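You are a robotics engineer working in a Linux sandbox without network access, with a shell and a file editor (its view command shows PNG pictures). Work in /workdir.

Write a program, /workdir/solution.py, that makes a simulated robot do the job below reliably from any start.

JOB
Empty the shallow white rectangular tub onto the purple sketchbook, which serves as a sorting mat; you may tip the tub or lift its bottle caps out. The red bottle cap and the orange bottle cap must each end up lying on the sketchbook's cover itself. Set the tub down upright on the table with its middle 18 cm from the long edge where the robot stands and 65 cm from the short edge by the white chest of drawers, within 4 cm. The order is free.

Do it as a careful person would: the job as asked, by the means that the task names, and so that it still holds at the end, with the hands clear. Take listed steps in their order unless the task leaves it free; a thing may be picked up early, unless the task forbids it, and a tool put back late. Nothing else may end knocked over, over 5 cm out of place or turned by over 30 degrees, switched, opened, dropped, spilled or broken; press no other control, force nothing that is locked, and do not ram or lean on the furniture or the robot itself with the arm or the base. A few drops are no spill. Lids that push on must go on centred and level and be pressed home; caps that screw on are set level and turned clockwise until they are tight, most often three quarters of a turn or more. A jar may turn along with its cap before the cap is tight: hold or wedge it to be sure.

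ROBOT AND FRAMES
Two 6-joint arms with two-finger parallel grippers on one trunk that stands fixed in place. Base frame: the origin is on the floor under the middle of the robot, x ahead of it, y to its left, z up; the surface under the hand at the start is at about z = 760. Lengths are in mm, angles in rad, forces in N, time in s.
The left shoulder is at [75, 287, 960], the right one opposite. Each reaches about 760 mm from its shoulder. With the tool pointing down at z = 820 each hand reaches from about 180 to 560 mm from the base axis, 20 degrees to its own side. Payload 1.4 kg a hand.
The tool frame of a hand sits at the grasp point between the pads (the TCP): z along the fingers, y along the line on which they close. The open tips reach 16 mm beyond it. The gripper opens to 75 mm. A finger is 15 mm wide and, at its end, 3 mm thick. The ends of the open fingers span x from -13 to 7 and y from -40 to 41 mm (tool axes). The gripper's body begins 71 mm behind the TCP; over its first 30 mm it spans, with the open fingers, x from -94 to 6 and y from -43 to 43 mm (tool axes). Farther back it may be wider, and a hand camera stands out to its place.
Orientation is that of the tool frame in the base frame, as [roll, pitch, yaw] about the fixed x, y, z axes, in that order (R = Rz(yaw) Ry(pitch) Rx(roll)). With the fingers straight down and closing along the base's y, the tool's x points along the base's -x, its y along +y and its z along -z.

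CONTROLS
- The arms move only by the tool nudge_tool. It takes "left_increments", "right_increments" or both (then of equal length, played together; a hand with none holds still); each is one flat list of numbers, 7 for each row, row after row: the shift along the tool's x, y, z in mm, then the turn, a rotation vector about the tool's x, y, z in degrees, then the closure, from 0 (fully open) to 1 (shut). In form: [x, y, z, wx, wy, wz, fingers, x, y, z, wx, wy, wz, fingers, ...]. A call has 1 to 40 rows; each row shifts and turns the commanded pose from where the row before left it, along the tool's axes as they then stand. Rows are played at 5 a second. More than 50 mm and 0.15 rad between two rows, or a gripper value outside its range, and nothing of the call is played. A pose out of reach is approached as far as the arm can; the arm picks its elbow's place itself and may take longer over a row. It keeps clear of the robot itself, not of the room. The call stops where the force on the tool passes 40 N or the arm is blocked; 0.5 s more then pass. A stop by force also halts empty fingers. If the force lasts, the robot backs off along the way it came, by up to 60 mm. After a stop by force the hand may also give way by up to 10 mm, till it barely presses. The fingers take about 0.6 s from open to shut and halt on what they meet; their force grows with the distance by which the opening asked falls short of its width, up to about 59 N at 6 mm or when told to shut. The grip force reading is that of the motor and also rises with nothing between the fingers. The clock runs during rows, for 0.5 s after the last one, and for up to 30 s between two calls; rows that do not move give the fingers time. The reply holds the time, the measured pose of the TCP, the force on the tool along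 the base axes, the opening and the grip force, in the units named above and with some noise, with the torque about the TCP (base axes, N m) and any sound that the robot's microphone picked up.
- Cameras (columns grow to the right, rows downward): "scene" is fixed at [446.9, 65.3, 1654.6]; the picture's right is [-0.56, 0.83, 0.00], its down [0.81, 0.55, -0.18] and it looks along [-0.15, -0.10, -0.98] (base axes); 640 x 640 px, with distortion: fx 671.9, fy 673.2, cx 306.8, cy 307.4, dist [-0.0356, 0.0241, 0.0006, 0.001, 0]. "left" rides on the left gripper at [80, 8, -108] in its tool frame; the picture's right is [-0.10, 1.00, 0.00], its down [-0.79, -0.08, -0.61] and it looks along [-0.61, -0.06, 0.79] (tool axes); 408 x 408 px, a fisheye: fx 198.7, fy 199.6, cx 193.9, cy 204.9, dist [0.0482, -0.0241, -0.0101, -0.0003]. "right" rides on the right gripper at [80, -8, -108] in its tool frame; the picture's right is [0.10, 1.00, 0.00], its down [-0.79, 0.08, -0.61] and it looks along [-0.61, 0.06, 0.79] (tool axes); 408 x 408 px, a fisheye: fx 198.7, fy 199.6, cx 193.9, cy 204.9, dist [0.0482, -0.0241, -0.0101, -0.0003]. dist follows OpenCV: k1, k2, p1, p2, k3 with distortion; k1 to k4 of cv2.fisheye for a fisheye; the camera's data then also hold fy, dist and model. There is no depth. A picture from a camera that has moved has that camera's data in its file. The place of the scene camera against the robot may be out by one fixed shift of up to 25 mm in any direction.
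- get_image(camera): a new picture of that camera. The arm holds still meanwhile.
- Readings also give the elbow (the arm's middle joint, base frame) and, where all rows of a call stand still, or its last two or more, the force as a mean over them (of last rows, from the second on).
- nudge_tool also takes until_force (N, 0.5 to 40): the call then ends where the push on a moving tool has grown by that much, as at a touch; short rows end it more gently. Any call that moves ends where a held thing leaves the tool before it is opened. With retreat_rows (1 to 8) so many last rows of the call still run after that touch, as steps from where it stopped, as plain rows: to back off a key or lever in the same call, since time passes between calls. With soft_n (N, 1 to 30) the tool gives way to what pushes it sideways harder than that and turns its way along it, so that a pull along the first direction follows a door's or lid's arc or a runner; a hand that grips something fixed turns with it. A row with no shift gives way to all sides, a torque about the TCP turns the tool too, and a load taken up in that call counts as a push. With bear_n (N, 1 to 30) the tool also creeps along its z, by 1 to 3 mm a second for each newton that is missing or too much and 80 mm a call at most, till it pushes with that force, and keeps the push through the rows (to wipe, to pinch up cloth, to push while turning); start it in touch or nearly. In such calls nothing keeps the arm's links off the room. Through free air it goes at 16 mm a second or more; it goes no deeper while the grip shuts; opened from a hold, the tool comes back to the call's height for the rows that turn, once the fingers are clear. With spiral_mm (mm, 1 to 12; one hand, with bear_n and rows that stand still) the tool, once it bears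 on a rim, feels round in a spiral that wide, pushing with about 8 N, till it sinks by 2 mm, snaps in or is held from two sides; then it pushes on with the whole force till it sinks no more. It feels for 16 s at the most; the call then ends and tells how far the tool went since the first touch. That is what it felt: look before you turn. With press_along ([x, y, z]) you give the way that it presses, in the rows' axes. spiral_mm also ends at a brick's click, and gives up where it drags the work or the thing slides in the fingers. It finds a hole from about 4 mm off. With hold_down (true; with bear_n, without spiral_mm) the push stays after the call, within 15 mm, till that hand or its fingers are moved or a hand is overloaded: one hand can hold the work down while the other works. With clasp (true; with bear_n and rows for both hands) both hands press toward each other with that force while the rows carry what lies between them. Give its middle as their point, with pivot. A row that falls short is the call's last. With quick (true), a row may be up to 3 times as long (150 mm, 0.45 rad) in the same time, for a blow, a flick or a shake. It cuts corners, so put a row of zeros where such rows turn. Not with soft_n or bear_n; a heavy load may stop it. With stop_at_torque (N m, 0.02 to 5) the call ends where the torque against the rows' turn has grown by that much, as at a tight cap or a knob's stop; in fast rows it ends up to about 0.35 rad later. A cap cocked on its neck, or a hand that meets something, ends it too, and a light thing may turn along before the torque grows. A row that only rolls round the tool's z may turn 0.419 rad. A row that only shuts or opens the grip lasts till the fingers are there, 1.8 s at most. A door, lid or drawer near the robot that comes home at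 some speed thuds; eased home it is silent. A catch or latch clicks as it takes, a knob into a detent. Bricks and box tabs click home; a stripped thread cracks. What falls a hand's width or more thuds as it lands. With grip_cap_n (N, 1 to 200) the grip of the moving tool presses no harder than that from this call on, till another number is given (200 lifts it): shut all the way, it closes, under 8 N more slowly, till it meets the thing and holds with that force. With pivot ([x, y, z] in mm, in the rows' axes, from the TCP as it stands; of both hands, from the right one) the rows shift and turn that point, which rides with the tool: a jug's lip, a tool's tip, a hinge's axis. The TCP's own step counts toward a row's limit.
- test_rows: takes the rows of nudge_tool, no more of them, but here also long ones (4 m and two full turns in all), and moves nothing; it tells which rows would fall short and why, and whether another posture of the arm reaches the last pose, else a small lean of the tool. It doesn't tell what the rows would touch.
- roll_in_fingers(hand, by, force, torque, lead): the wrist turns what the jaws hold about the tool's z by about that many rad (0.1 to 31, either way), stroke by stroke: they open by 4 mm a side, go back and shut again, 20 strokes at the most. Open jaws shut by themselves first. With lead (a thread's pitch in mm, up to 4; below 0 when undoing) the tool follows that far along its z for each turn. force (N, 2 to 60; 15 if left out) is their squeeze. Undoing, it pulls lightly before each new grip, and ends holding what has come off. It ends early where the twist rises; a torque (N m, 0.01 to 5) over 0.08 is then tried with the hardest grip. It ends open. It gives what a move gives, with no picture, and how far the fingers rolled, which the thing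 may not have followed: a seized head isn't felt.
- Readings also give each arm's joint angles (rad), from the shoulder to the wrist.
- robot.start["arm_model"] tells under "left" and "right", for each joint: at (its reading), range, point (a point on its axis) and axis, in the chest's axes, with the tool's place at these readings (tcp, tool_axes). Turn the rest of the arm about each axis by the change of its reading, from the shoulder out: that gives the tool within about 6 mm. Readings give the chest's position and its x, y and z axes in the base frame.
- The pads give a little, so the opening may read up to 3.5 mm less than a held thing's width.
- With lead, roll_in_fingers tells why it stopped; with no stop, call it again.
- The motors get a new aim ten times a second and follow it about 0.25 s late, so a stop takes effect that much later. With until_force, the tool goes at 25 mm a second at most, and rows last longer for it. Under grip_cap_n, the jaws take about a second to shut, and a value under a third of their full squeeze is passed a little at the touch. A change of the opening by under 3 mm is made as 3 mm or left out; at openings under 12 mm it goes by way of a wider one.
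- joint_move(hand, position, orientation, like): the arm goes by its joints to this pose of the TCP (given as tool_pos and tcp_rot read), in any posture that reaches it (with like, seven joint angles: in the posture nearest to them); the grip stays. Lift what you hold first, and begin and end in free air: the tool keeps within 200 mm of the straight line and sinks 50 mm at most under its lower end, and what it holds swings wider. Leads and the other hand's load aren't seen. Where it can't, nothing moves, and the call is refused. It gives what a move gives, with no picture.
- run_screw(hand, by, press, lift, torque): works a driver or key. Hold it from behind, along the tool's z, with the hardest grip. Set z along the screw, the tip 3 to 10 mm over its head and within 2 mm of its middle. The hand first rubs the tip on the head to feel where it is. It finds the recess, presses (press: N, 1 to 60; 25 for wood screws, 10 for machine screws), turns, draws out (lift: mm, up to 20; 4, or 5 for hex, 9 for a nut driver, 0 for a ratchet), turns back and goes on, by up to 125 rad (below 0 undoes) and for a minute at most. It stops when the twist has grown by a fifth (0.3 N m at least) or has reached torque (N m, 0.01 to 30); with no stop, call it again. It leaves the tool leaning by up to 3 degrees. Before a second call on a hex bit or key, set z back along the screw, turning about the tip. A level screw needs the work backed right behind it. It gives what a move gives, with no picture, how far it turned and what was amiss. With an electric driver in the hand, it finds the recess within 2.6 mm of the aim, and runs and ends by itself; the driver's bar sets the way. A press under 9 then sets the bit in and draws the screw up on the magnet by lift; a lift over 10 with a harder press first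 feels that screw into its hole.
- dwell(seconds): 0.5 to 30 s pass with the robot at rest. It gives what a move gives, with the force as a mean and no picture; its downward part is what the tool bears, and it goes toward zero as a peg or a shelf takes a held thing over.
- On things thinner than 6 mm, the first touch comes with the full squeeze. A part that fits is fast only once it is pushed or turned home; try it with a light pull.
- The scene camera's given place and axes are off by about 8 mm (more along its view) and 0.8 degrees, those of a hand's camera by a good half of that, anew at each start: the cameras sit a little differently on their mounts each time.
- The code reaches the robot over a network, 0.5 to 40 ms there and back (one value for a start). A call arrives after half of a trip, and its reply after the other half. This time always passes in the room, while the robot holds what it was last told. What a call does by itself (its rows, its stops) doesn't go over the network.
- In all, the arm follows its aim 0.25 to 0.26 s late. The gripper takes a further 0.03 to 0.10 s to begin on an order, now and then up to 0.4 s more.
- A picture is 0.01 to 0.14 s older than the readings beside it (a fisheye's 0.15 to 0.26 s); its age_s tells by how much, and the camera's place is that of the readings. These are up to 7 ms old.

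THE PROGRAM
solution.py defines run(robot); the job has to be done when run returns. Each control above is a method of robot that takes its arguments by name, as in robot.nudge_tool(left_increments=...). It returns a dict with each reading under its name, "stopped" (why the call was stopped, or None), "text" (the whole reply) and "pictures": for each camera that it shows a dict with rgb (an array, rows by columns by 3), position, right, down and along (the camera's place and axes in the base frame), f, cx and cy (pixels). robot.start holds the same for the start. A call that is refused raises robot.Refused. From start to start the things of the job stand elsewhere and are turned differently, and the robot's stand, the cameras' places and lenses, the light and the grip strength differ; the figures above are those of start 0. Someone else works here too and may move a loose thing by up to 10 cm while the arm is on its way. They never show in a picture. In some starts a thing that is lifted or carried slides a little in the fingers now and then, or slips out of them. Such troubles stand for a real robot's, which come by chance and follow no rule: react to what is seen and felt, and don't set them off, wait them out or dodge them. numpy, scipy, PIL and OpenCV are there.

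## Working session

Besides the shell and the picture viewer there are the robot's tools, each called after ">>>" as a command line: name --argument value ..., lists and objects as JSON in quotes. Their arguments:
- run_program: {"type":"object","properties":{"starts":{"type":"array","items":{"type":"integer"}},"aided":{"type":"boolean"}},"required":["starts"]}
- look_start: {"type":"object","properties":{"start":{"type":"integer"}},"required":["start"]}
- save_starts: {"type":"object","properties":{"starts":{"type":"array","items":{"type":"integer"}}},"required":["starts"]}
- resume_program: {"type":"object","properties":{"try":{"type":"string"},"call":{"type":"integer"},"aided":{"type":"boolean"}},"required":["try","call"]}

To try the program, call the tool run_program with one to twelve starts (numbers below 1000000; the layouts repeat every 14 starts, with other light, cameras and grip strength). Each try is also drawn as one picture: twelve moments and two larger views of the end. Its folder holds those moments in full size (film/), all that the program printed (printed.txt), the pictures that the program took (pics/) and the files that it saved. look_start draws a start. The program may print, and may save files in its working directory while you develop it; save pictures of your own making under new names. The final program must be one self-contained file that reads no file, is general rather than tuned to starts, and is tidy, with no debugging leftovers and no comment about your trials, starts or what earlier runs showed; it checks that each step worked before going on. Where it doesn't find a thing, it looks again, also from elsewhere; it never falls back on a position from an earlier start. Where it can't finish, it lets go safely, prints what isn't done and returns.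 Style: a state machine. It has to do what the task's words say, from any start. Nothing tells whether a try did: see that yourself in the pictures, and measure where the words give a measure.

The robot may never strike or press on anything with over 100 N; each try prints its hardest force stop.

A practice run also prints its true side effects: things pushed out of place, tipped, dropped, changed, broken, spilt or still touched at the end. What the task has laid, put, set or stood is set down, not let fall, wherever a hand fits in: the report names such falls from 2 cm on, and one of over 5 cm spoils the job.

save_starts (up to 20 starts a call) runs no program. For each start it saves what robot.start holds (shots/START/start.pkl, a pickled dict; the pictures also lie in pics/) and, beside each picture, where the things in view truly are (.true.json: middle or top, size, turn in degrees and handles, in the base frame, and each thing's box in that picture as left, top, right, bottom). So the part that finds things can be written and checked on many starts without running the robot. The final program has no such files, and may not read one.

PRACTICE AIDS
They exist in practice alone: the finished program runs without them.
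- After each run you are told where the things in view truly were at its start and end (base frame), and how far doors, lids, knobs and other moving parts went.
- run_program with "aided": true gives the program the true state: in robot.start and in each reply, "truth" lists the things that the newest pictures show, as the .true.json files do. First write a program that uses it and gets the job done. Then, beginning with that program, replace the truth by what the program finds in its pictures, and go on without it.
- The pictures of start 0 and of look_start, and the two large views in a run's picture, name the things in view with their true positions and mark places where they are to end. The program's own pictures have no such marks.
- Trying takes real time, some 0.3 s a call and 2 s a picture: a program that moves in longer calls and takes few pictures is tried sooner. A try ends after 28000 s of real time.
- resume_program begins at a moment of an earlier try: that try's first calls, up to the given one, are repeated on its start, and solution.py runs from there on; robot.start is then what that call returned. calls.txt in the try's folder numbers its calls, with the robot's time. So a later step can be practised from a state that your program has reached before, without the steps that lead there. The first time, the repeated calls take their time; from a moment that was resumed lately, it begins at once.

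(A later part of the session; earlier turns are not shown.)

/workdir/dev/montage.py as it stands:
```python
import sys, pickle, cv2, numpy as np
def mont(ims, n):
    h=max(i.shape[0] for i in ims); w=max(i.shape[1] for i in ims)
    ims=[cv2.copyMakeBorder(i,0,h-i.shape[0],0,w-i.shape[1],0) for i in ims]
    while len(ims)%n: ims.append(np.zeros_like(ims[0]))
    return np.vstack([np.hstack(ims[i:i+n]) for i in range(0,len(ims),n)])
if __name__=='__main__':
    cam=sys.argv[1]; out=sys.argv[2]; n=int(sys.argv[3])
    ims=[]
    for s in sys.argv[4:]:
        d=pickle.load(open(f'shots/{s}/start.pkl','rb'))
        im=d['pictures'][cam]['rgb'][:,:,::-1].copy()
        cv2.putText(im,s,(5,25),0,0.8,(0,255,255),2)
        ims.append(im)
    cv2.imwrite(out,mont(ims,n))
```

View /workdir/dev/m0.png

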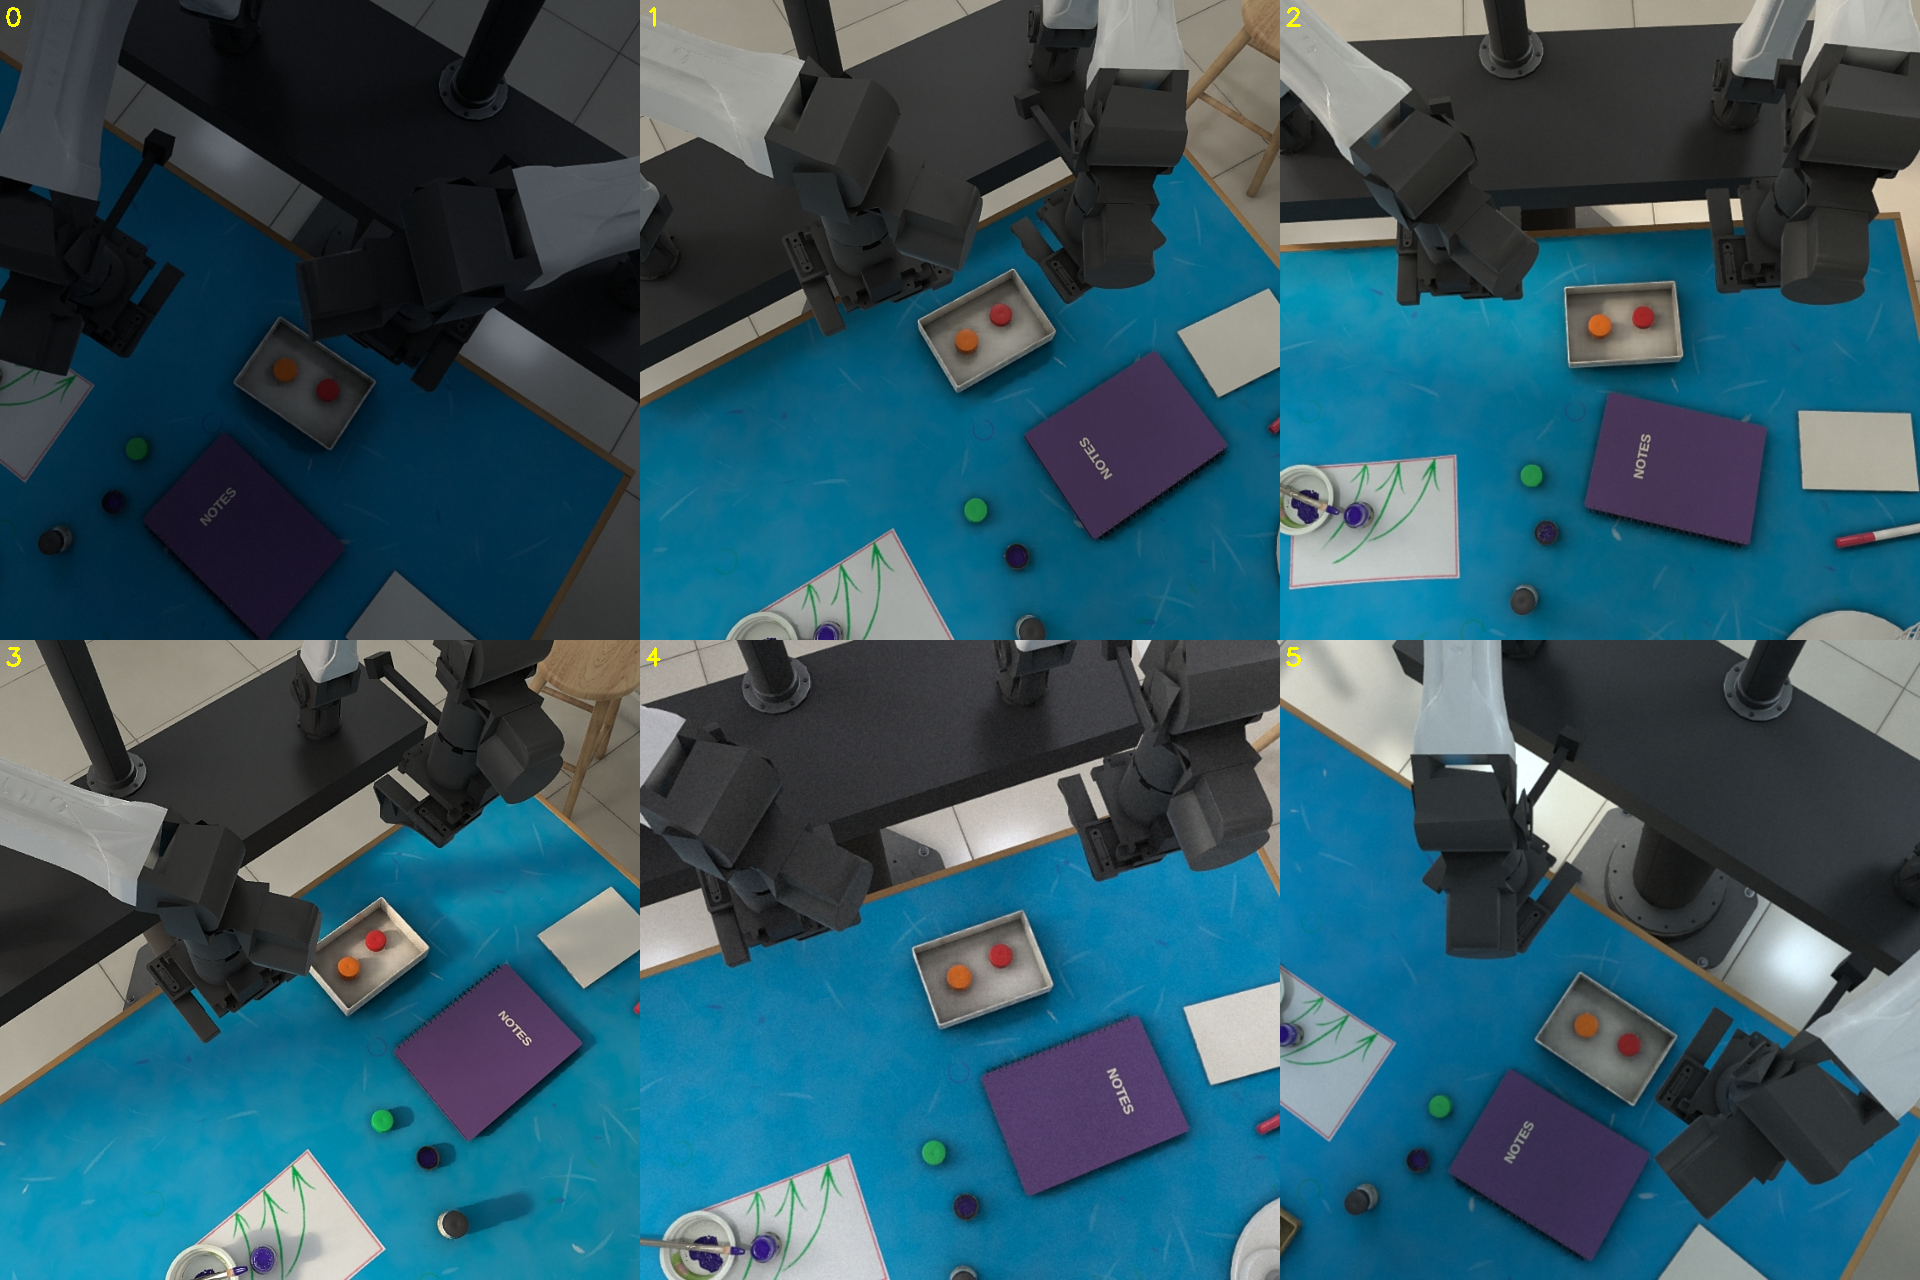

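View /workdir/dev/m1.png

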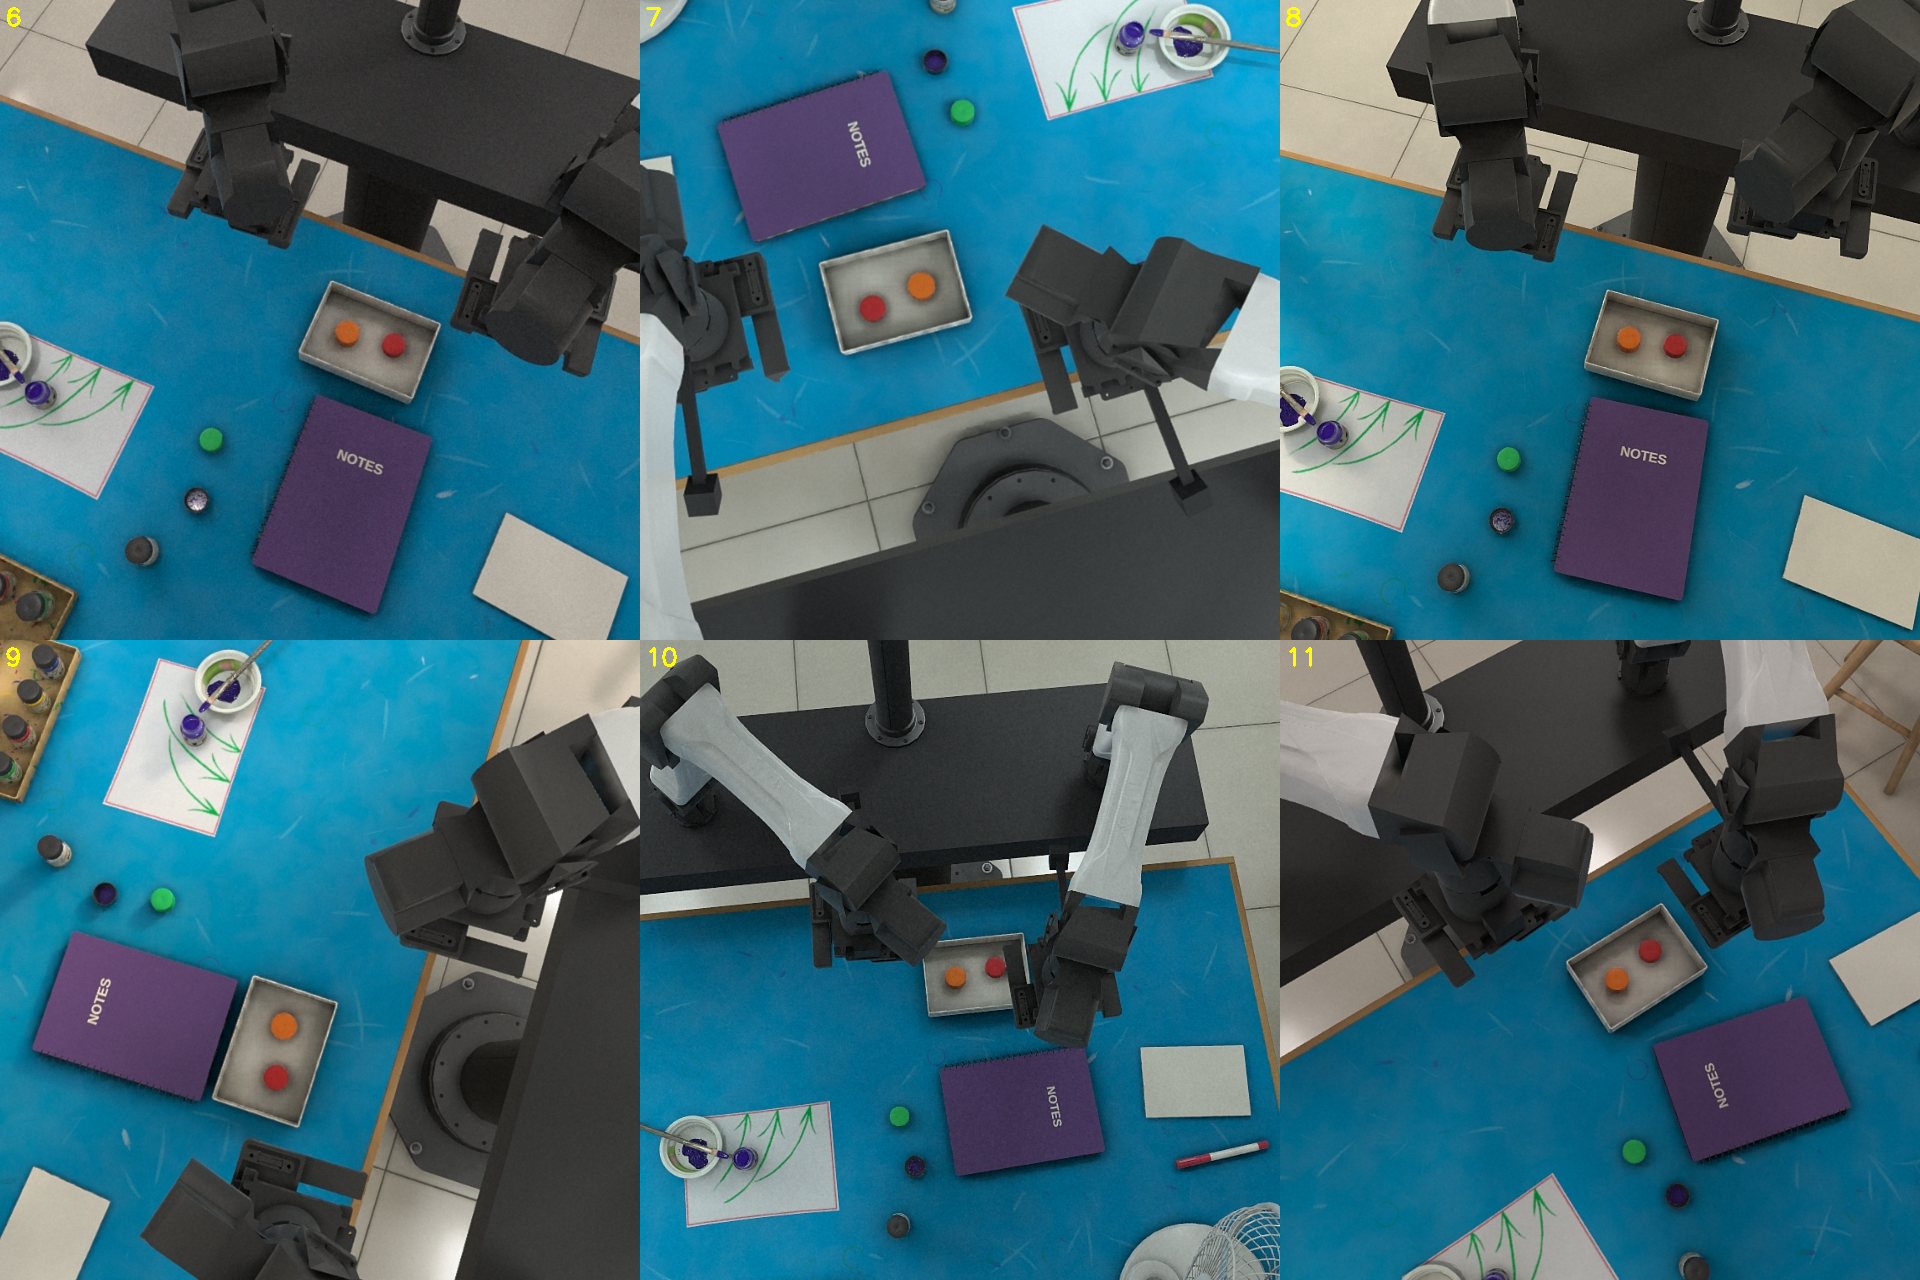

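```bash
cd /workdir; cat > dev/truth.py <<'E'
import json,glob,pickle,numpy as np
def truth(s):
    out={}
    for f in glob.glob(f'shots/{s}/pics/*.true.json'):
        for t in json.load(open(f))['things']:
            out[(t['name'],tuple(t.get('centre',t.get('top'))))]=t
    return list(out.values())
if __name__=='__main__':
  for s in range(20):
    d=pickle.load(open(f'shots/{s}/start.pkl','rb'))
    print('==',s,d['left_tool_pos'],d['right_tool_pos'],d['chest position'],d['pictures']['scene']['position'])
    for t in sorted(truth(s),key=lambda t:t['name']):
        if t['name'] in('bottle cap','cap tub','sketchbook','craft table'):
            print('   ',t['name'],t.get('centre',t.get('top')),t.get('size'),t.get('yaw'),t.get('tilt'))
E
python3 dev/truth.py
```

```text
== 0 [259.7, 79.9, 1016.1] [379.5, -178.5, 946.9] [-0.0, -0.0, 960.1] [ 446.9   65.3 1654.6]
    bottle cap [370.0, 60.0, 768.0] [30.0, 30.0, 12.0] -90.0 0
    bottle cap [380.0, 0.0, 770.0] [31.0, 31.0, 17.0] -90.0 0
    bottle cap [570.0, -100.0, 766.0] [28.0, 28.0, 13.0] -90.0 0
    cap tub [380.0, 30.0, 775.0] [150.0, 105.0, 30.0] -90.0 0
    craft table [630.0, -300.0, 760.0] [1440.0, 740.0] -90.0 None
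    sketchbook [581.0, 72.0, 766.0] [155.0, 210.0, 13.0] 171.0 0
== 1 [311.6, 117.5, 947.2] [255.5, -90.9, 1009.5] [-0.1, -0.1, 960.1] [ 556.5 -154.3 1625.7]
    bottle cap [320.0, 60.0, 768.0] [30.0, 30.0, 12.0] -90.0 0
    bottle cap [330.0, 0.0, 770.0] [31.0, 31.0, 17.0] -90.0 0
    bottle cap [520.0, -100.0, 766.0] [28.0, 28.0, 13.0] -90.0 0
    cap tub [330.0, 30.0, 775.0] [150.0, 105.0, 30.0] -90.0 0
    craft table [580.0, -300.0, 760.0] [1440.0, 740.0] -90.0 None
    sketchbook [546.0, 107.0, 766.0] [155.0, 210.0, 13.0] -178.0 0
== 2 [298.9, 255.7, 1024.4] [268.4, -52.6, 946.2] [-0.1, -0.0, 960.0] [ 562.9   57.9 1656.9]
    bottle cap [320.0, 160.0, 768.0] [30.0, 30.0, 12.0] -90.0 0
    bottle cap [330.0, 100.0, 770.0] [31.0, 31.0, 17.0] -90.0 0
    bottle cap [520.0, 0.0, 766.0] [28.0, 28.0, 13.0] -90.0 0
    cap tub [330.0, 130.0, 775.0] [150.0, 105.0, 30.0] -90.0 0
    craft table [580.0, -200.0, 760.0] [1440.0, 740.0] -90.0 None
    sketchbook [523.0, 185.0, 766.0] [155.0, 210.0, 13.0] 164.0 0
== 3 [322.3, 226.2, 1002.4] [326.1, -72.6, 946.6] [-0.0, -0.0, 960.0] [ 608.8 -151.6 1606.5]
    bottle cap [370.0, 160.0, 768.0] [30.0, 30.0, 12.0] -90.0 0
    bottle cap [380.0, 100.0, 770.0] [31.0, 31.0, 17.0] -90.0 0
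    bottle cap [570.0, 0.0, 766.0] [28.0, 28.0, 13.0] -90.0 0
    cap tub [380.0, 130.0, 775.0] [150.0, 105.0, 30.0] -90.0 0
    craft table [630.0, -200.0, 760.0] [1440.0, 740.0] -90.0 None
    sketchbook [582.0, 176.0, 766.0] [155.0, 210.0, 13.0] -1.0 0
== 4 [317.8, 278.1, 1016.8] [268.6, -49.6, 987.2] [0.1, -0.0, 960.2] [ 564.2   22.4 1651.1]
    bottle cap [370.0, 160.0, 768.0] [30.0, 30.0, 12.0] -90.0 0
    bottle cap [380.0, 100.0, 770.0] [31.0, 31.0, 17.0] -90.0 0
    bottle cap [570.0, 0.0, 766.0] [28.0, 28.0, 13.0] -90.0 0
    cap tub [380.0, 130.0, 775.0] [150.0, 105.0, 30.0] -90.0 0
    craft table [630.0, -200.0, 760.0] [1440.0, 740.0] -90.0 None
    sketchbook [573.0, 190.0, 766.0] [155.0, 210.0, 13.0] 1.0 0
== 5 [369.6, 205.8, 973.7] [321.1, -88.3, 947.0] [0.1, -0.1, 960.1] [ 468.9   73.9 1643. ]
    bottle cap [420.0, 110.0, 768.0] [30.0, 30.0, 12.0] -90.0 0
    bottle cap [430.0, 50.0, 770.0] [31.0, 31.0, 17.0] -90.0 0
    bottle cap [620.0, -50.0, 766.0] [28.0, 28.0, 13.0] -90.0 0
    cap tub [430.0, 80.0, 775.0] [150.0, 105.0, 30.0] -90.0 0
    craft table [680.0, -250.0, 760.0] [1440.0, 740.0] -90.0 None
    sketchbook [603.0, 106.0, 766.0] [155.0, 210.0, 13.0] -177.0 0
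== 6 [333.5, 209.0, 971.7] [319.9, -90.7, 946.2] [-0.0, 0.1, 960.1] [ 656.4  117.7 1605.7]
    bottle cap [370.0, 110.0, 768.0] [30.0, 30.0, 12.0] -90.0 0
    bottle cap [380.0, 50.0, 770.0] [31.0, 31.0, 17.0] -90.0 0
    bottle cap [570.0, -50.0, 766.0] [28.0, 28.0, 13.0] -90.0 0
    cap tub [380.0, 80.0, 775.0] [150.0, 105.0, 30.0] -90.0 0
    craft table [630.0, -250.0, 760.0] [1440.0, 740.0] -90.0 None
    sketchbook [570.0, 121.0, 766.0] [155.0, 210.0, 13.0] 92.0 0
== 7 [358.2, 290.3, 946.4] [270.8, -36.4, 946.6] [-0.0, -0.1, 960.0] [ 291.4  117.7 1650.6]
    bottle cap [420.0, 160.0, 768.0] [30.0, 30.0, 12.0] -90.0 0
    bottle cap [430.0, 100.0, 770.0] [31.0, 31.0, 17.0] -90.0 0
    bottle cap [620.0, 0.0, 766.0] [28.0, 28.0, 13.0] -90.0 0
    cap tub [430.0, 130.0, 775.0] [150.0, 105.0, 30.0] -90.0 0
    craft table [680.0, -200.0, 760.0] [1440.0, 740.0] -90.0 None
    sketchbook [614.0, 174.0, 766.0] [155.0, 210.0, 13.0] -176.0 0
== 8 [309.8, 126.4, 998.7] [365.2, -147.9, 946.9] [0.1, 0.0, 960.0] [ 738.5   29.1 1595.7]
    bottle cap [420.0, 60.0, 768.0] [30.0, 30.0, 12.0] -90.0 0
    bottle cap [430.0, 0.0, 770.0] [31.0, 31.0, 17.0] -90.0 0
    bottle cap [620.0, -100.0, 766.0] [28.0, 28.0, 13.0] -90.0 0
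    cap tub [430.0, 30.0, 775.0] [150.0, 105.0, 30.0] -90.0 0
    craft table [680.0, -300.0, 760.0] [1440.0, 740.0] -90.0 None
    sketchbook [616.0, 54.0, 766.0] [155.0, 210.0, 13.0] 94.0 0
== 9 [328.5, 215.1, 985.2] [256.2, -90.8, 1005.9] [0.1, -0.0, 959.8] [ 387.5   89.6 1648. ]
    bottle cap [420.0, 110.0, 768.0] [30.0, 30.0, 12.0] -90.0 0
    bottle cap [430.0, 50.0, 770.0] [31.0, 31.0, 17.0] -90.0 0
    bottle cap [620.0, -50.0, 766.0] [28.0, 28.0, 13.0] -90.0 0
    cap tub [430.0, 80.0, 775.0] [150.0, 105.0, 30.0] -90.0 0
    craft table [680.0, -250.0, 760.0] [1440.0, 740.0] -90.0 None
    sketchbook [603.0, 95.0, 766.0] [155.0, 210.0, 13.0] -89.0 0
== 10 [360.3, 162.2, 946.7] [267.3, -56.5, 971.4] [0.1, 0.0, 960.0] [ 606.5   -4.6 1979. ]
    bottle cap [320.0, 110.0, 768.0] [30.0, 30.0, 12.0] -90.0 0
    bottle cap [330.0, 50.0, 770.0] [31.0, 31.0, 17.0] -90.0 0
    bottle cap [520.0, -50.0, 766.0] [28.0, 28.0, 13.0] -90.0 0
    cap tub [330.0, 80.0, 775.0] [150.0, 105.0, 30.0] -90.0 0
    craft table [580.0, -250.0, 760.0] [1440.0, 740.0] -90.0 None
    sketchbook [526.0, 121.0, 766.0] [155.0, 210.0, 13.0] 3.0 0
== 11 [356.7, 168.6, 946.8] [267.0, -67.9, 1001.0] [0.0, 0.0, 960.1] [ 534.5 -115.6 1646.5]
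    bottle cap [370.0, 110.0, 768.0] [30.0, 30.0, 12.0] -90.0 0
    bottle cap [380.0, 50.0, 770.0] [31.0, 31.0, 17.0] -90.0 0
    bottle cap [570.0, -50.0, 766.0] [28.0, 28.0, 13.0] -90.0 0
    cap tub [380.0, 80.0, 775.0] [150.0, 105.0, 30.0] -90.0 0
    craft table [630.0, -250.0, 760.0] [1440.0, 740.0] -90.0 None
    sketchbook [577.0, 123.0, 766.0] [155.0, 210.0, 13.0] 165.0 0
== 12 [310.3, 116.9, 972.8] [306.1, -132.6, 975.6] [-0.1, 0.1, 959.9] [ 480.2  -74.  1660.8]
    bottle cap [370.0, 60.0, 768.0] [30.0, 30.0, 12.0] -90.0 0
    bottle cap [380.0, 0.0, 770.0] [31.0, 31.0, 17.0] -90.0 0
    bottle cap [570.0, -100.0, 766.0] [28.0, 28.0, 13.0] -90.0 0
    cap tub [380.0, 30.0, 775.0] [150.0, 105.0, 30.0] -90.0 0
    craft table [630.0, -300.0, 760.0] [1440.0, 740.0] -90.0 None
    sketchbook [597.0, 101.0, 766.0] [155.0, 210.0, 13.0] 1.0 0
== 13 [294.0, 158.0, 973.0] [319.9, -88.6, 946.5] [-0.3, -0.0, 959.9] [ 593.6  158.6 1618.9]
    bottle cap [370.0, 110.0, 768.0] [30.0, 30.0, 12.0] -90.0 0
    bottle cap [380.0, 50.0, 770.0] [31.0, 31.0, 17.0] -90.0 0
    bottle cap [570.0, -50.0, 766.0] [28.0, 28.0, 13.0] -90.0 0
    cap tub [380.0, 80.0, 775.0] [150.0, 105.0, 30.0] -90.0 0
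    craft table [630.0, -250.0, 760.0] [1440.0, 740.0] -90.0 None
    sketchbook [584.0, 117.0, 766.0] [155.0, 210.0, 13.0] -179.0 0
== 14 [264.5, 458.0, 1000.2] [297.2, -151.4, 1006.4] [-0.2, 0.1, 960.0] [ 632.9  256.6 1715.1]
    bottle cap [370.0, 60.0, 768.0] [30.0, 30.0, 12.0] -90.0 0
    bottle cap [380.0, 0.0, 770.0] [31.0, 31.0, 17.0] -90.0 0
    bottle cap [570.0, -100.0, 766.0] [28.0, 28.0, 13.0] -90.0 0
    cap tub [380.0, 30.0, 775.0] [150.0, 105.0, 30.0] -90.0 0
    craft table [630.0, -300.0, 760.0] [1440.0, 740.0] -90.0 None
    sketchbook [581.0, 72.0, 766.0] [155.0, 210.0, 13.0] 171.0 0
== 15 [260.3, 85.4, 992.8] [256.9, -87.8, 1004.9] [-0.1, 0.1, 960.1] [ 557.4 -128.9 1630.5]
    bottle cap [320.0, 60.0, 768.0] [30.0, 30.0, 12.0] -90.0 0
    bottle cap [330.0, 0.0, 770.0] [31.0, 31.0, 17.0] -90.0 0
    bottle cap [520.0, -100.0, 766.0] [28.0, 28.0, 13.0] -90.0 0
    cap tub [330.0, 30.0, 775.0] [150.0, 105.0, 30.0] -90.0 0
    craft table [580.0, -300.0, 760.0] [1440.0, 740.0] -90.0 None
    sketchbook [546.0, 107.0, 766.0] [155.0, 210.0, 13.0] -178.0 0
== 16 [289.7, 266.4, 1024.3] [269.7, -44.6, 978.3] [0.0, -0.2, 960.1] [ 515.6  -54.4 1658.9]
    bottle cap [320.0, 160.0, 768.0] [30.0, 30.0, 12.0] -90.0 0
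    bottle cap [330.0, 100.0, 770.0] [31.0, 31.0, 17.0] -90.0 0
    bottle cap [520.0, 0.0, 766.0] [28.0, 28.0, 13.0] -90.0 0
    cap tub [330.0, 130.0, 775.0] [150.0, 105.0, 30.0] -90.0 0
    craft table [580.0, -200.0, 760.0] [1440.0, 740.0] -90.0 None
    sketchbook [523.0, 185.0, 766.0] [155.0, 210.0, 13.0] 164.0 0
== 17 [314.6, 237.3, 1013.5] [270.4, -42.7, 984.5] [0.0, 0.1, 959.8] [ 554.9   84.5 1651.8]
    bottle cap [370.0, 160.0, 768.0] [30.0, 30.0, 12.0] -90.0 0
    bottle cap [380.0, 100.0, 770.0] [31.0, 31.0, 17.0] -90.0 0
    bottle cap [570.0, 0.0, 766.0] [28.0, 28.0, 13.0] -90.0 0
    cap tub [380.0, 130.0, 775.0] [150.0, 105.0, 30.0] -90.0 0
    craft table [630.0, -200.0, 760.0] [1440.0, 740.0] -90.0 None
    sketchbook [582.0, 176.0, 766.0] [155.0, 210.0, 13.0] -1.0 0
== 18 [322.4, 229.2, 1012.8] [272.1, -27.2, 981.3] [0.1, -0.1, 959.9] [ 509.7  -16.  1658.8]
    bottle cap [370.0, 160.0, 768.0] [30.0, 30.0, 12.0] -90.0 0
    bottle cap [380.0, 100.0, 770.0] [31.0, 31.0, 17.0] -90.0 0
    bottle cap [570.0, 0.0, 766.0] [28.0, 28.0, 13.0] -90.0 0
    cap tub [380.0, 130.0, 775.0] [150.0, 105.0, 30.0] -90.0 0
    craft table [630.0, -200.0, 760.0] [1440.0, 740.0] -90.0 None
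    sketchbook [573.0, 190.0, 766.0] [155.0, 210.0, 13.0] 2.0 0
== 19 [291.4, 162.7, 1005.1] [320.9, -89.2, 946.9] [-0.0, 0.2, 959.9] [ 513.6  -54.  1637.9]
    bottle cap [420.0, 110.0, 768.0] [30.0, 30.0, 12.0] -90.0 0
    bottle cap [430.0, 50.0, 770.0] [31.0, 31.0, 17.0] -90.0 0
    bottle cap [620.0, -50.0, 766.0] [28.0, 28.0, 13.0] -90.0 0
    cap tub [430.0, 80.0, 775.0] [150.0, 105.0, 30.0] -90.0 0
    sketchbook [603.0, 106.0, 766.0] [155.0, 210.0, 13.0] -177.0 0
```

```bash
cd /workdir; python3 dev/montage.py left dev/m0.png 4 0 1 2 3 4 7 9 14; python3 dev/montage.py right dev/m1.png 4 0 1 2 3 4 7 9 14
```

```text
(no output)
```

View /workdir/dev/m0.png

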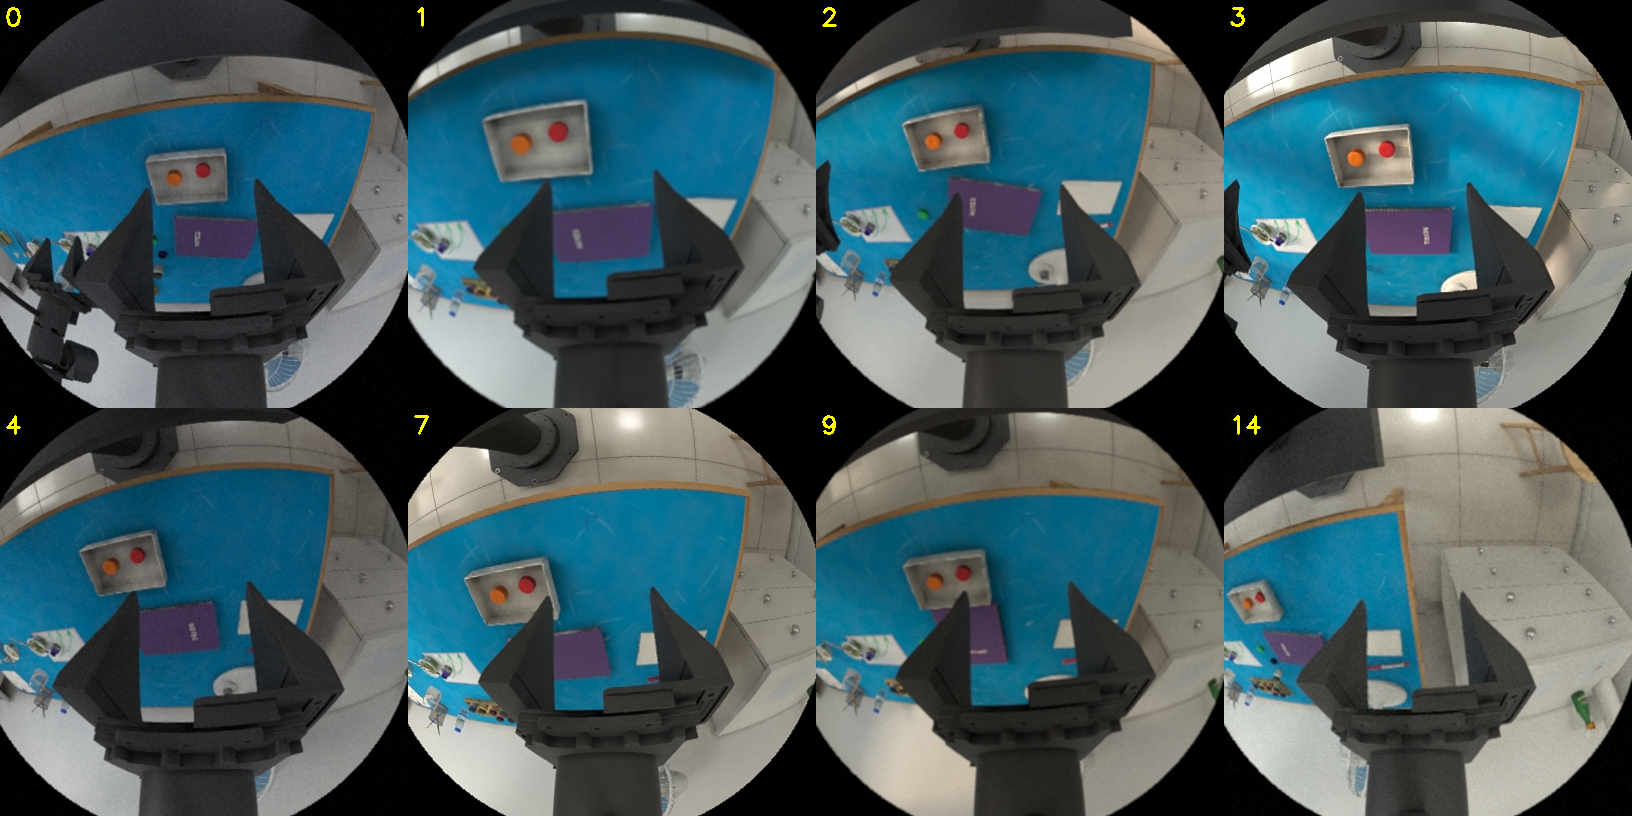

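View /workdir/dev/m1.png

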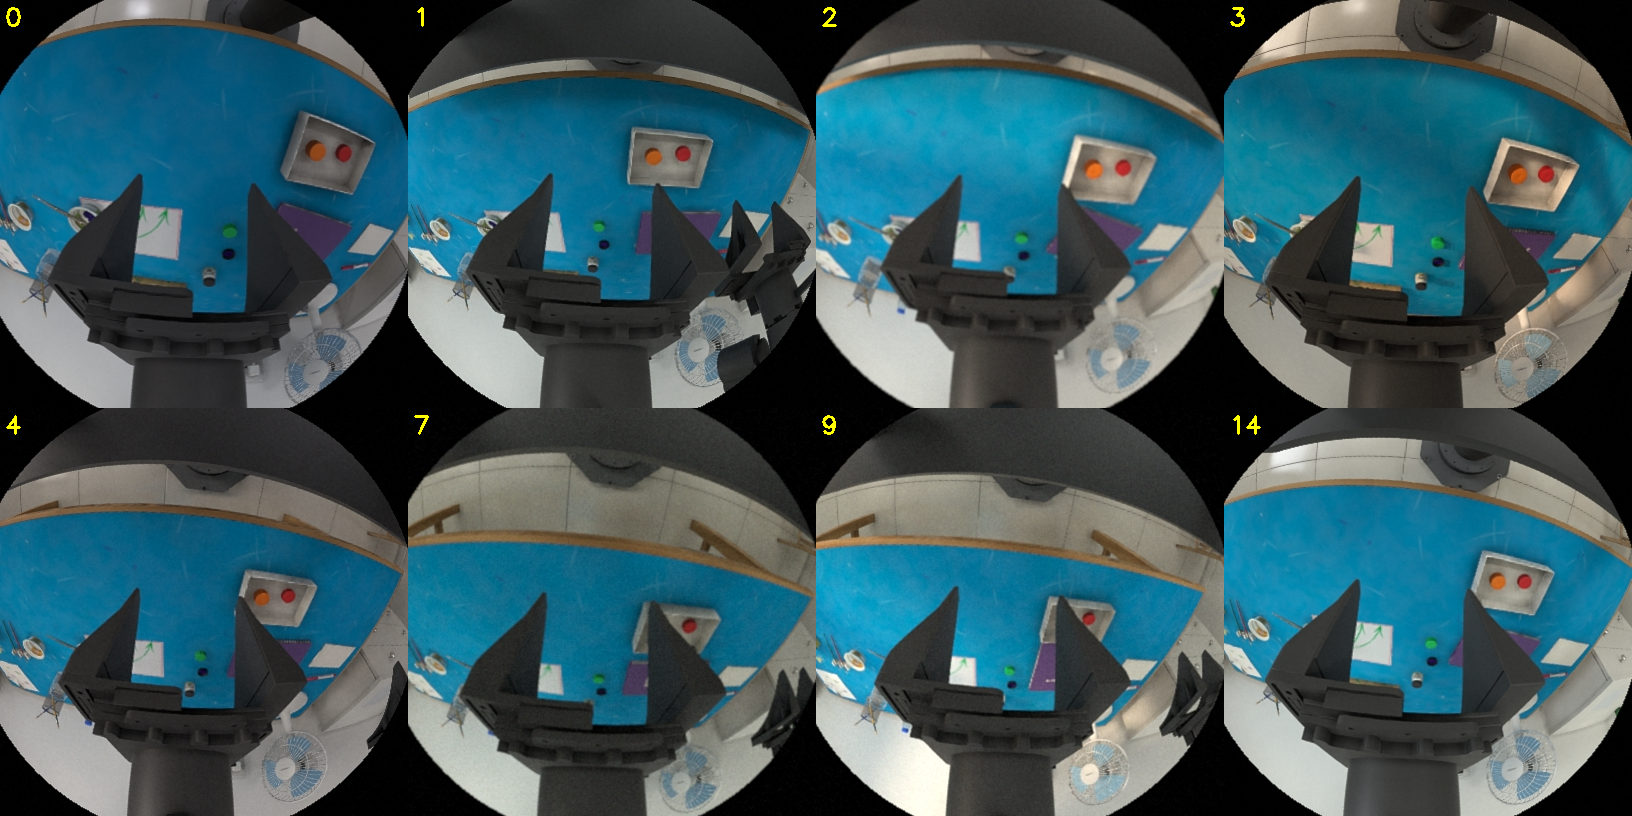

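```bash
cd /workdir; cat > dev/geo.py <<'E'
import numpy as np, cv2, pickle
from scipy.spatial.transform import Rotation as Rot
def camR(p): 
    R=np.column_stack([p['right'],p['down'],p['along']]); u,_,v=np.linalg.svd(R); return u@v
def project(p,P,R=None,t=None):
    R=camR(p) if R is None else R; t=p['position'] if t is None else t
    c=(np.atleast_2d(P)-t)@R; d=p['dist']
    if p['model']=='fisheye':
        r=np.hypot(c[:,0],c[:,1])+1e-12; th=np.arctan2(r,c[:,2])
        td=th*(1+d[0]*th**2+d[1]*th**4+d[2]*th**6+d[3]*th**8)
        x,y=c[:,0]*td/r,c[:,1]*td/r
    else:
        a,b=c[:,0]/c[:,2],c[:,1]/c[:,2]; r2=a*a+b*b; k=1+d[0]*r2+d[1]*r2**2+d[4]*r2**3
        x=a*k+2*d[2]*a*b+d[3]*(r2+2*a*a); y=b*k+d[2]*(r2+2*b*b)+2*d[3]*a*b
    return np.column_stack([p['f']*x+p['cx'],p['fy']*y+p['cy']])
def rect(c,size,yaw,z,n=20):
    a=np.radians(yaw); ex=np.array([np.cos(a),np.sin(a)]); ey=np.array([-np.sin(a),np.cos(a)])
    cs=[np.array(c[:2])+sx*ex*size[0]/2+sy*ey*size[1]/2 for sx,sy in((-1,-1),(1,-1),(1,1),(-1,1))]
    P=np.vstack([np.linspace(cs[i],cs[(i+1)%4],n,endpoint=False) for i in range(4)])
    return np.column_stack([P,np.full(len(P),z)])
def circ(c,r,z,n=24):
    a=np.linspace(0,2*np.pi,n,endpoint=False)
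    return np.column_stack([c[0]+r*np.cos(a),c[1]+r*np.sin(a),np.full(n,z)])
def load(s): return pickle.load(open(f'shots/{s}/start.pkl','rb'))
E
cat > dev/over.py <<'E'
import sys; sys.path.insert(0,'dev')
from geo import *; from truth import truth; from montage import mont
ims=[]
for s,cam in [(1,'left'),(3,'left'),(7,'left'),(2,'right')]:
    d=load(s); p=d['pictures'][cam]; k=2
    im=cv2.resize(p['rgb'][:,:,::-1],None,fx=k,fy=k,interpolation=cv2.INTER_CUBIC)
    for t in truth(s):
        if t['name'] in('cap tub','sketchbook'): P=rect(t['centre'],t['size'],t['yaw'],t['foot_top_z'][1])
        elif t['name']=='bottle cap': P=circ(t['centre'],t['size'][0]/2,t['foot_top_z'][1])
        elif t['name']=='craft table': P=rect(t['top'],(1500,800),t['yaw'],760,100)
        else: continue
        for u in project(p,P): 
            if np.all(np.abs(u)<2000): cv2.circle(im,tuple(np.round((u+.5)*k-.5).astype(int)),1,(0,255,255),-1)
        if 'box' in t: pass
    R=Rot.from_euler('xyz',d[cam+'_tcp_rot']).as_matrix()
    for q in([0,0,0],[0,37.5,16],[0,-37.5,16],[-13,37.5,16],[7,37.5,16],[-13,-37.5,16],[7,-37.5,16]):
        u=project(p,d[cam+'_tool_pos']+R@q)[0]; cv2.circle(im,tuple(np.round((u+.5)*k-.5).astype(int)),2,(0,0,255),-1)
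    ims.append(im)
cv2.imwrite('dev/m0.png',mont(ims,2))
for s in range(20):
    d=load(s)
    for cam in('left','right'):
        p=d['pictures'][cam]; R=Rot.from_euler('xyz',d[cam+'_tcp_rot']).as_matrix()
        print(s,cam,p['rgb'].shape,np.round((p['position']-d[cam+'_tool_pos'])@R,1),np.round(p['along']@R,3),p['f'],p['cx'],p['cy'],np.round(d[cam+'_tcp_rot'],2))
E
python3 dev/over.py
```

```text
0 left (408, 408, 3) [  79.2    8.2 -108.2] [-0.61  -0.061  0.79 ] 198.7 193.9 204.9 [-3.14 -0.    3.14]
0 right (408, 408, 3) [  80.    -8.1 -107.3] [-0.609  0.058  0.791] 198.7 193.9 204.9 [ 3.13  0.   -3.14]
1 left (408, 408, 3) [  80.3    8.9 -108.4] [-0.609 -0.06   0.791] 198.7 193.9 204.9 [-3.13  0.    3.14]
1 right (408, 408, 3) [  79.6   -8.  -106.9] [-0.611  0.06   0.79 ] 198.7 193.9 204.9 [ 3.13 -0.   -3.14]
2 left (408, 408, 3) [  79.1    8.7 -108.4] [-0.606 -0.06   0.793] 198.7 193.9 204.9 [ 3.14 -0.01 -3.14]
2 right (408, 408, 3) [  80.1   -8.1 -107.4] [-0.608  0.059  0.792] 198.7 193.9 204.9 [-3.14  0.   -3.14]
3 left (408, 408, 3) [  80.3    8.5 -108.5] [-0.607 -0.062  0.793] 198.7 193.9 204.9 [-3.13  0.    3.14]
3 right (408, 408, 3) [  79.7   -8.  -107.3] [-0.608  0.059  0.792] 198.7 193.9 204.9 [-3.14  0.   -3.14]
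4 left (408, 408, 3) [  80.     8.5 -108.2] [-0.611 -0.06   0.789] 198.7 193.9 204.9 [3.14 0.   3.14]
4 right (408, 408, 3) [  79.7   -7.9 -107.5] [-0.61   0.058  0.79 ] 198.7 193.9 204.9 [3.14 0.   3.14]
5 left (408, 408, 3) [  81.     7.5 -108.6] [-0.61  -0.061  0.79 ] 198.7 193.9 204.9 [-3.14  0.   -3.14]
5 right (408, 408, 3) [  78.7   -7.7 -105.8] [-0.61   0.058  0.79 ] 198.7 193.9 204.9 [ 3.13  0.   -3.14]
6 left (408, 408, 3) [  79.5    8.6 -108.6] [-0.609 -0.06   0.791] 198.7 193.9 204.9 [-3.14 -0.    3.14]
6 right (408, 408, 3) [  79.9   -8.1 -107.1] [-0.609  0.06   0.791] 198.7 193.9 204.9 [ 3.14 -0.   -3.14]
7 left (408, 408, 3) [  79.1    7.3 -108.3] [-0.61  -0.058  0.79 ] 198.7 193.9 204.9 [-3.14  0.    3.14]
7 right (408, 408, 3) [  80.    -7.7 -107. ] [-0.61   0.061  0.79 ] 198.7 193.9 204.9 [ 3.14  0.   -3.14]
8 left (408, 408, 3) [  79.8    6.8 -108.5] [-0.609 -0.06   0.791] 198.7 193.9 204.9 [3.14 0.01 3.14]
8 right (408, 408, 3) [  79.7   -8.  -107.1] [-0.608  0.059  0.792] 198.7 193.9 204.9 [ 3.14  0.   -3.14]
9 left (408, 408, 3) [  80.8    8.6 -108. ] [-0.61  -0.057  0.79 ] 198.7 193.9 204.9 [-3.14 -0.01  3.14]
9 right (408, 408, 3) [  79.9   -8.1 -107.3] [-0.609  0.063  0.791] 198.7 193.9 204.9 [3.13 0.   3.14]
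10 left (408, 408, 3) [  81.     7.4 -108.7] [-0.609 -0.06   0.791] 198.7 193.9 204.9 [3.14 0.   3.14]
10 right (408, 408, 3) [  79.6   -7.6 -107.3] [-0.609  0.059  0.791] 198.7 193.9 204.9 [ 3.14  0.   -3.14]
11 left (408, 408, 3) [  80.4    7.1 -108.5] [-0.61  -0.059  0.79 ] 198.7 193.9 204.9 [3.13 0.   3.14]
11 right (408, 408, 3) [  79.7   -7.4 -107.3] [-0.611  0.06   0.789] 198.7 193.9 204.9 [ 3.13  0.02 -3.14]
12 left (408, 408, 3) [  80.6    7.7 -108.5] [-0.61 -0.06  0.79] 198.7 193.9 204.9 [ 3.14 -0.01  3.14]
12 right (408, 408, 3) [  79.5   -7.7 -107.2] [-0.61   0.059  0.791] 198.7 193.9 204.9 [3.13 0.   3.14]
13 left (408, 408, 3) [  80.     8.9 -108.7] [-0.61  -0.059  0.79 ] 198.7 193.9 204.9 [-3.13  0.   -3.14]
13 right (408, 408, 3) [  79.6   -8.  -106.9] [-0.61  0.06  0.79] 198.7 193.9 204.9 [ 3.14 -0.   -3.14]
14 left (408, 408, 3) [  80.5    7.7 -108.2] [-0.609 -0.06   0.791] 198.7 193.9 204.9 [ 3.13 -0.   -3.14]
14 right (408, 408, 3) [  79.6   -7.8 -107.3] [-0.609  0.061  0.791] 198.7 193.9 204.9 [3.13 0.   3.14]
15 left (408, 408, 3) [  79.3    8.4 -108.4] [-0.607 -0.06   0.792] 198.7 193.9 204.9 [3.14 0.01 3.14]
15 right (408, 408, 3) [  79.9   -7.8 -107.4] [-0.608  0.059  0.791] 198.7 193.9 204.9 [ 3.13 -0.   -3.14]
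16 left (408, 408, 3) [  79.5    8.7 -108.6] [-0.609 -0.06   0.791] 198.7 193.9 204.9 [ 3.14 -0.01 -3.14]
16 right (408, 408, 3) [  79.9   -8.1 -106.8] [-0.608  0.06   0.791] 198.7 193.9 204.9 [-3.14  0.    3.14]
17 left (408, 408, 3) [  79.8    6.6 -108.5] [-0.609 -0.059  0.791] 198.7 193.9 204.9 [-3.14  0.    3.14]
17 right (408, 408, 3) [  80.    -7.8 -106.8] [-0.609  0.06   0.791] 198.7 193.9 204.9 [-3.14  0.01 -3.14]
18 left (408, 408, 3) [  79.1    8.  -108.2] [-0.609 -0.062  0.791] 198.7 193.9 204.9 [ 3.13  0.   -3.14]
18 right (408, 408, 3) [  80.    -7.5 -107.2] [-0.609  0.059  0.791] 198.7 193.9 204.9 [-3.14  0.   -3.14]
19 left (408, 408, 3) [  80.6    8.1 -108.8] [-0.608 -0.059  0.792] 198.7 193.9 204.9 [-3.13  0.   -3.14]
19 right (408, 408, 3) [  79.6   -8.1 -107.1] [-0.607  0.059  0.793] 198.7 193.9 204.9 [ 3.13  0.   -3.14]
```

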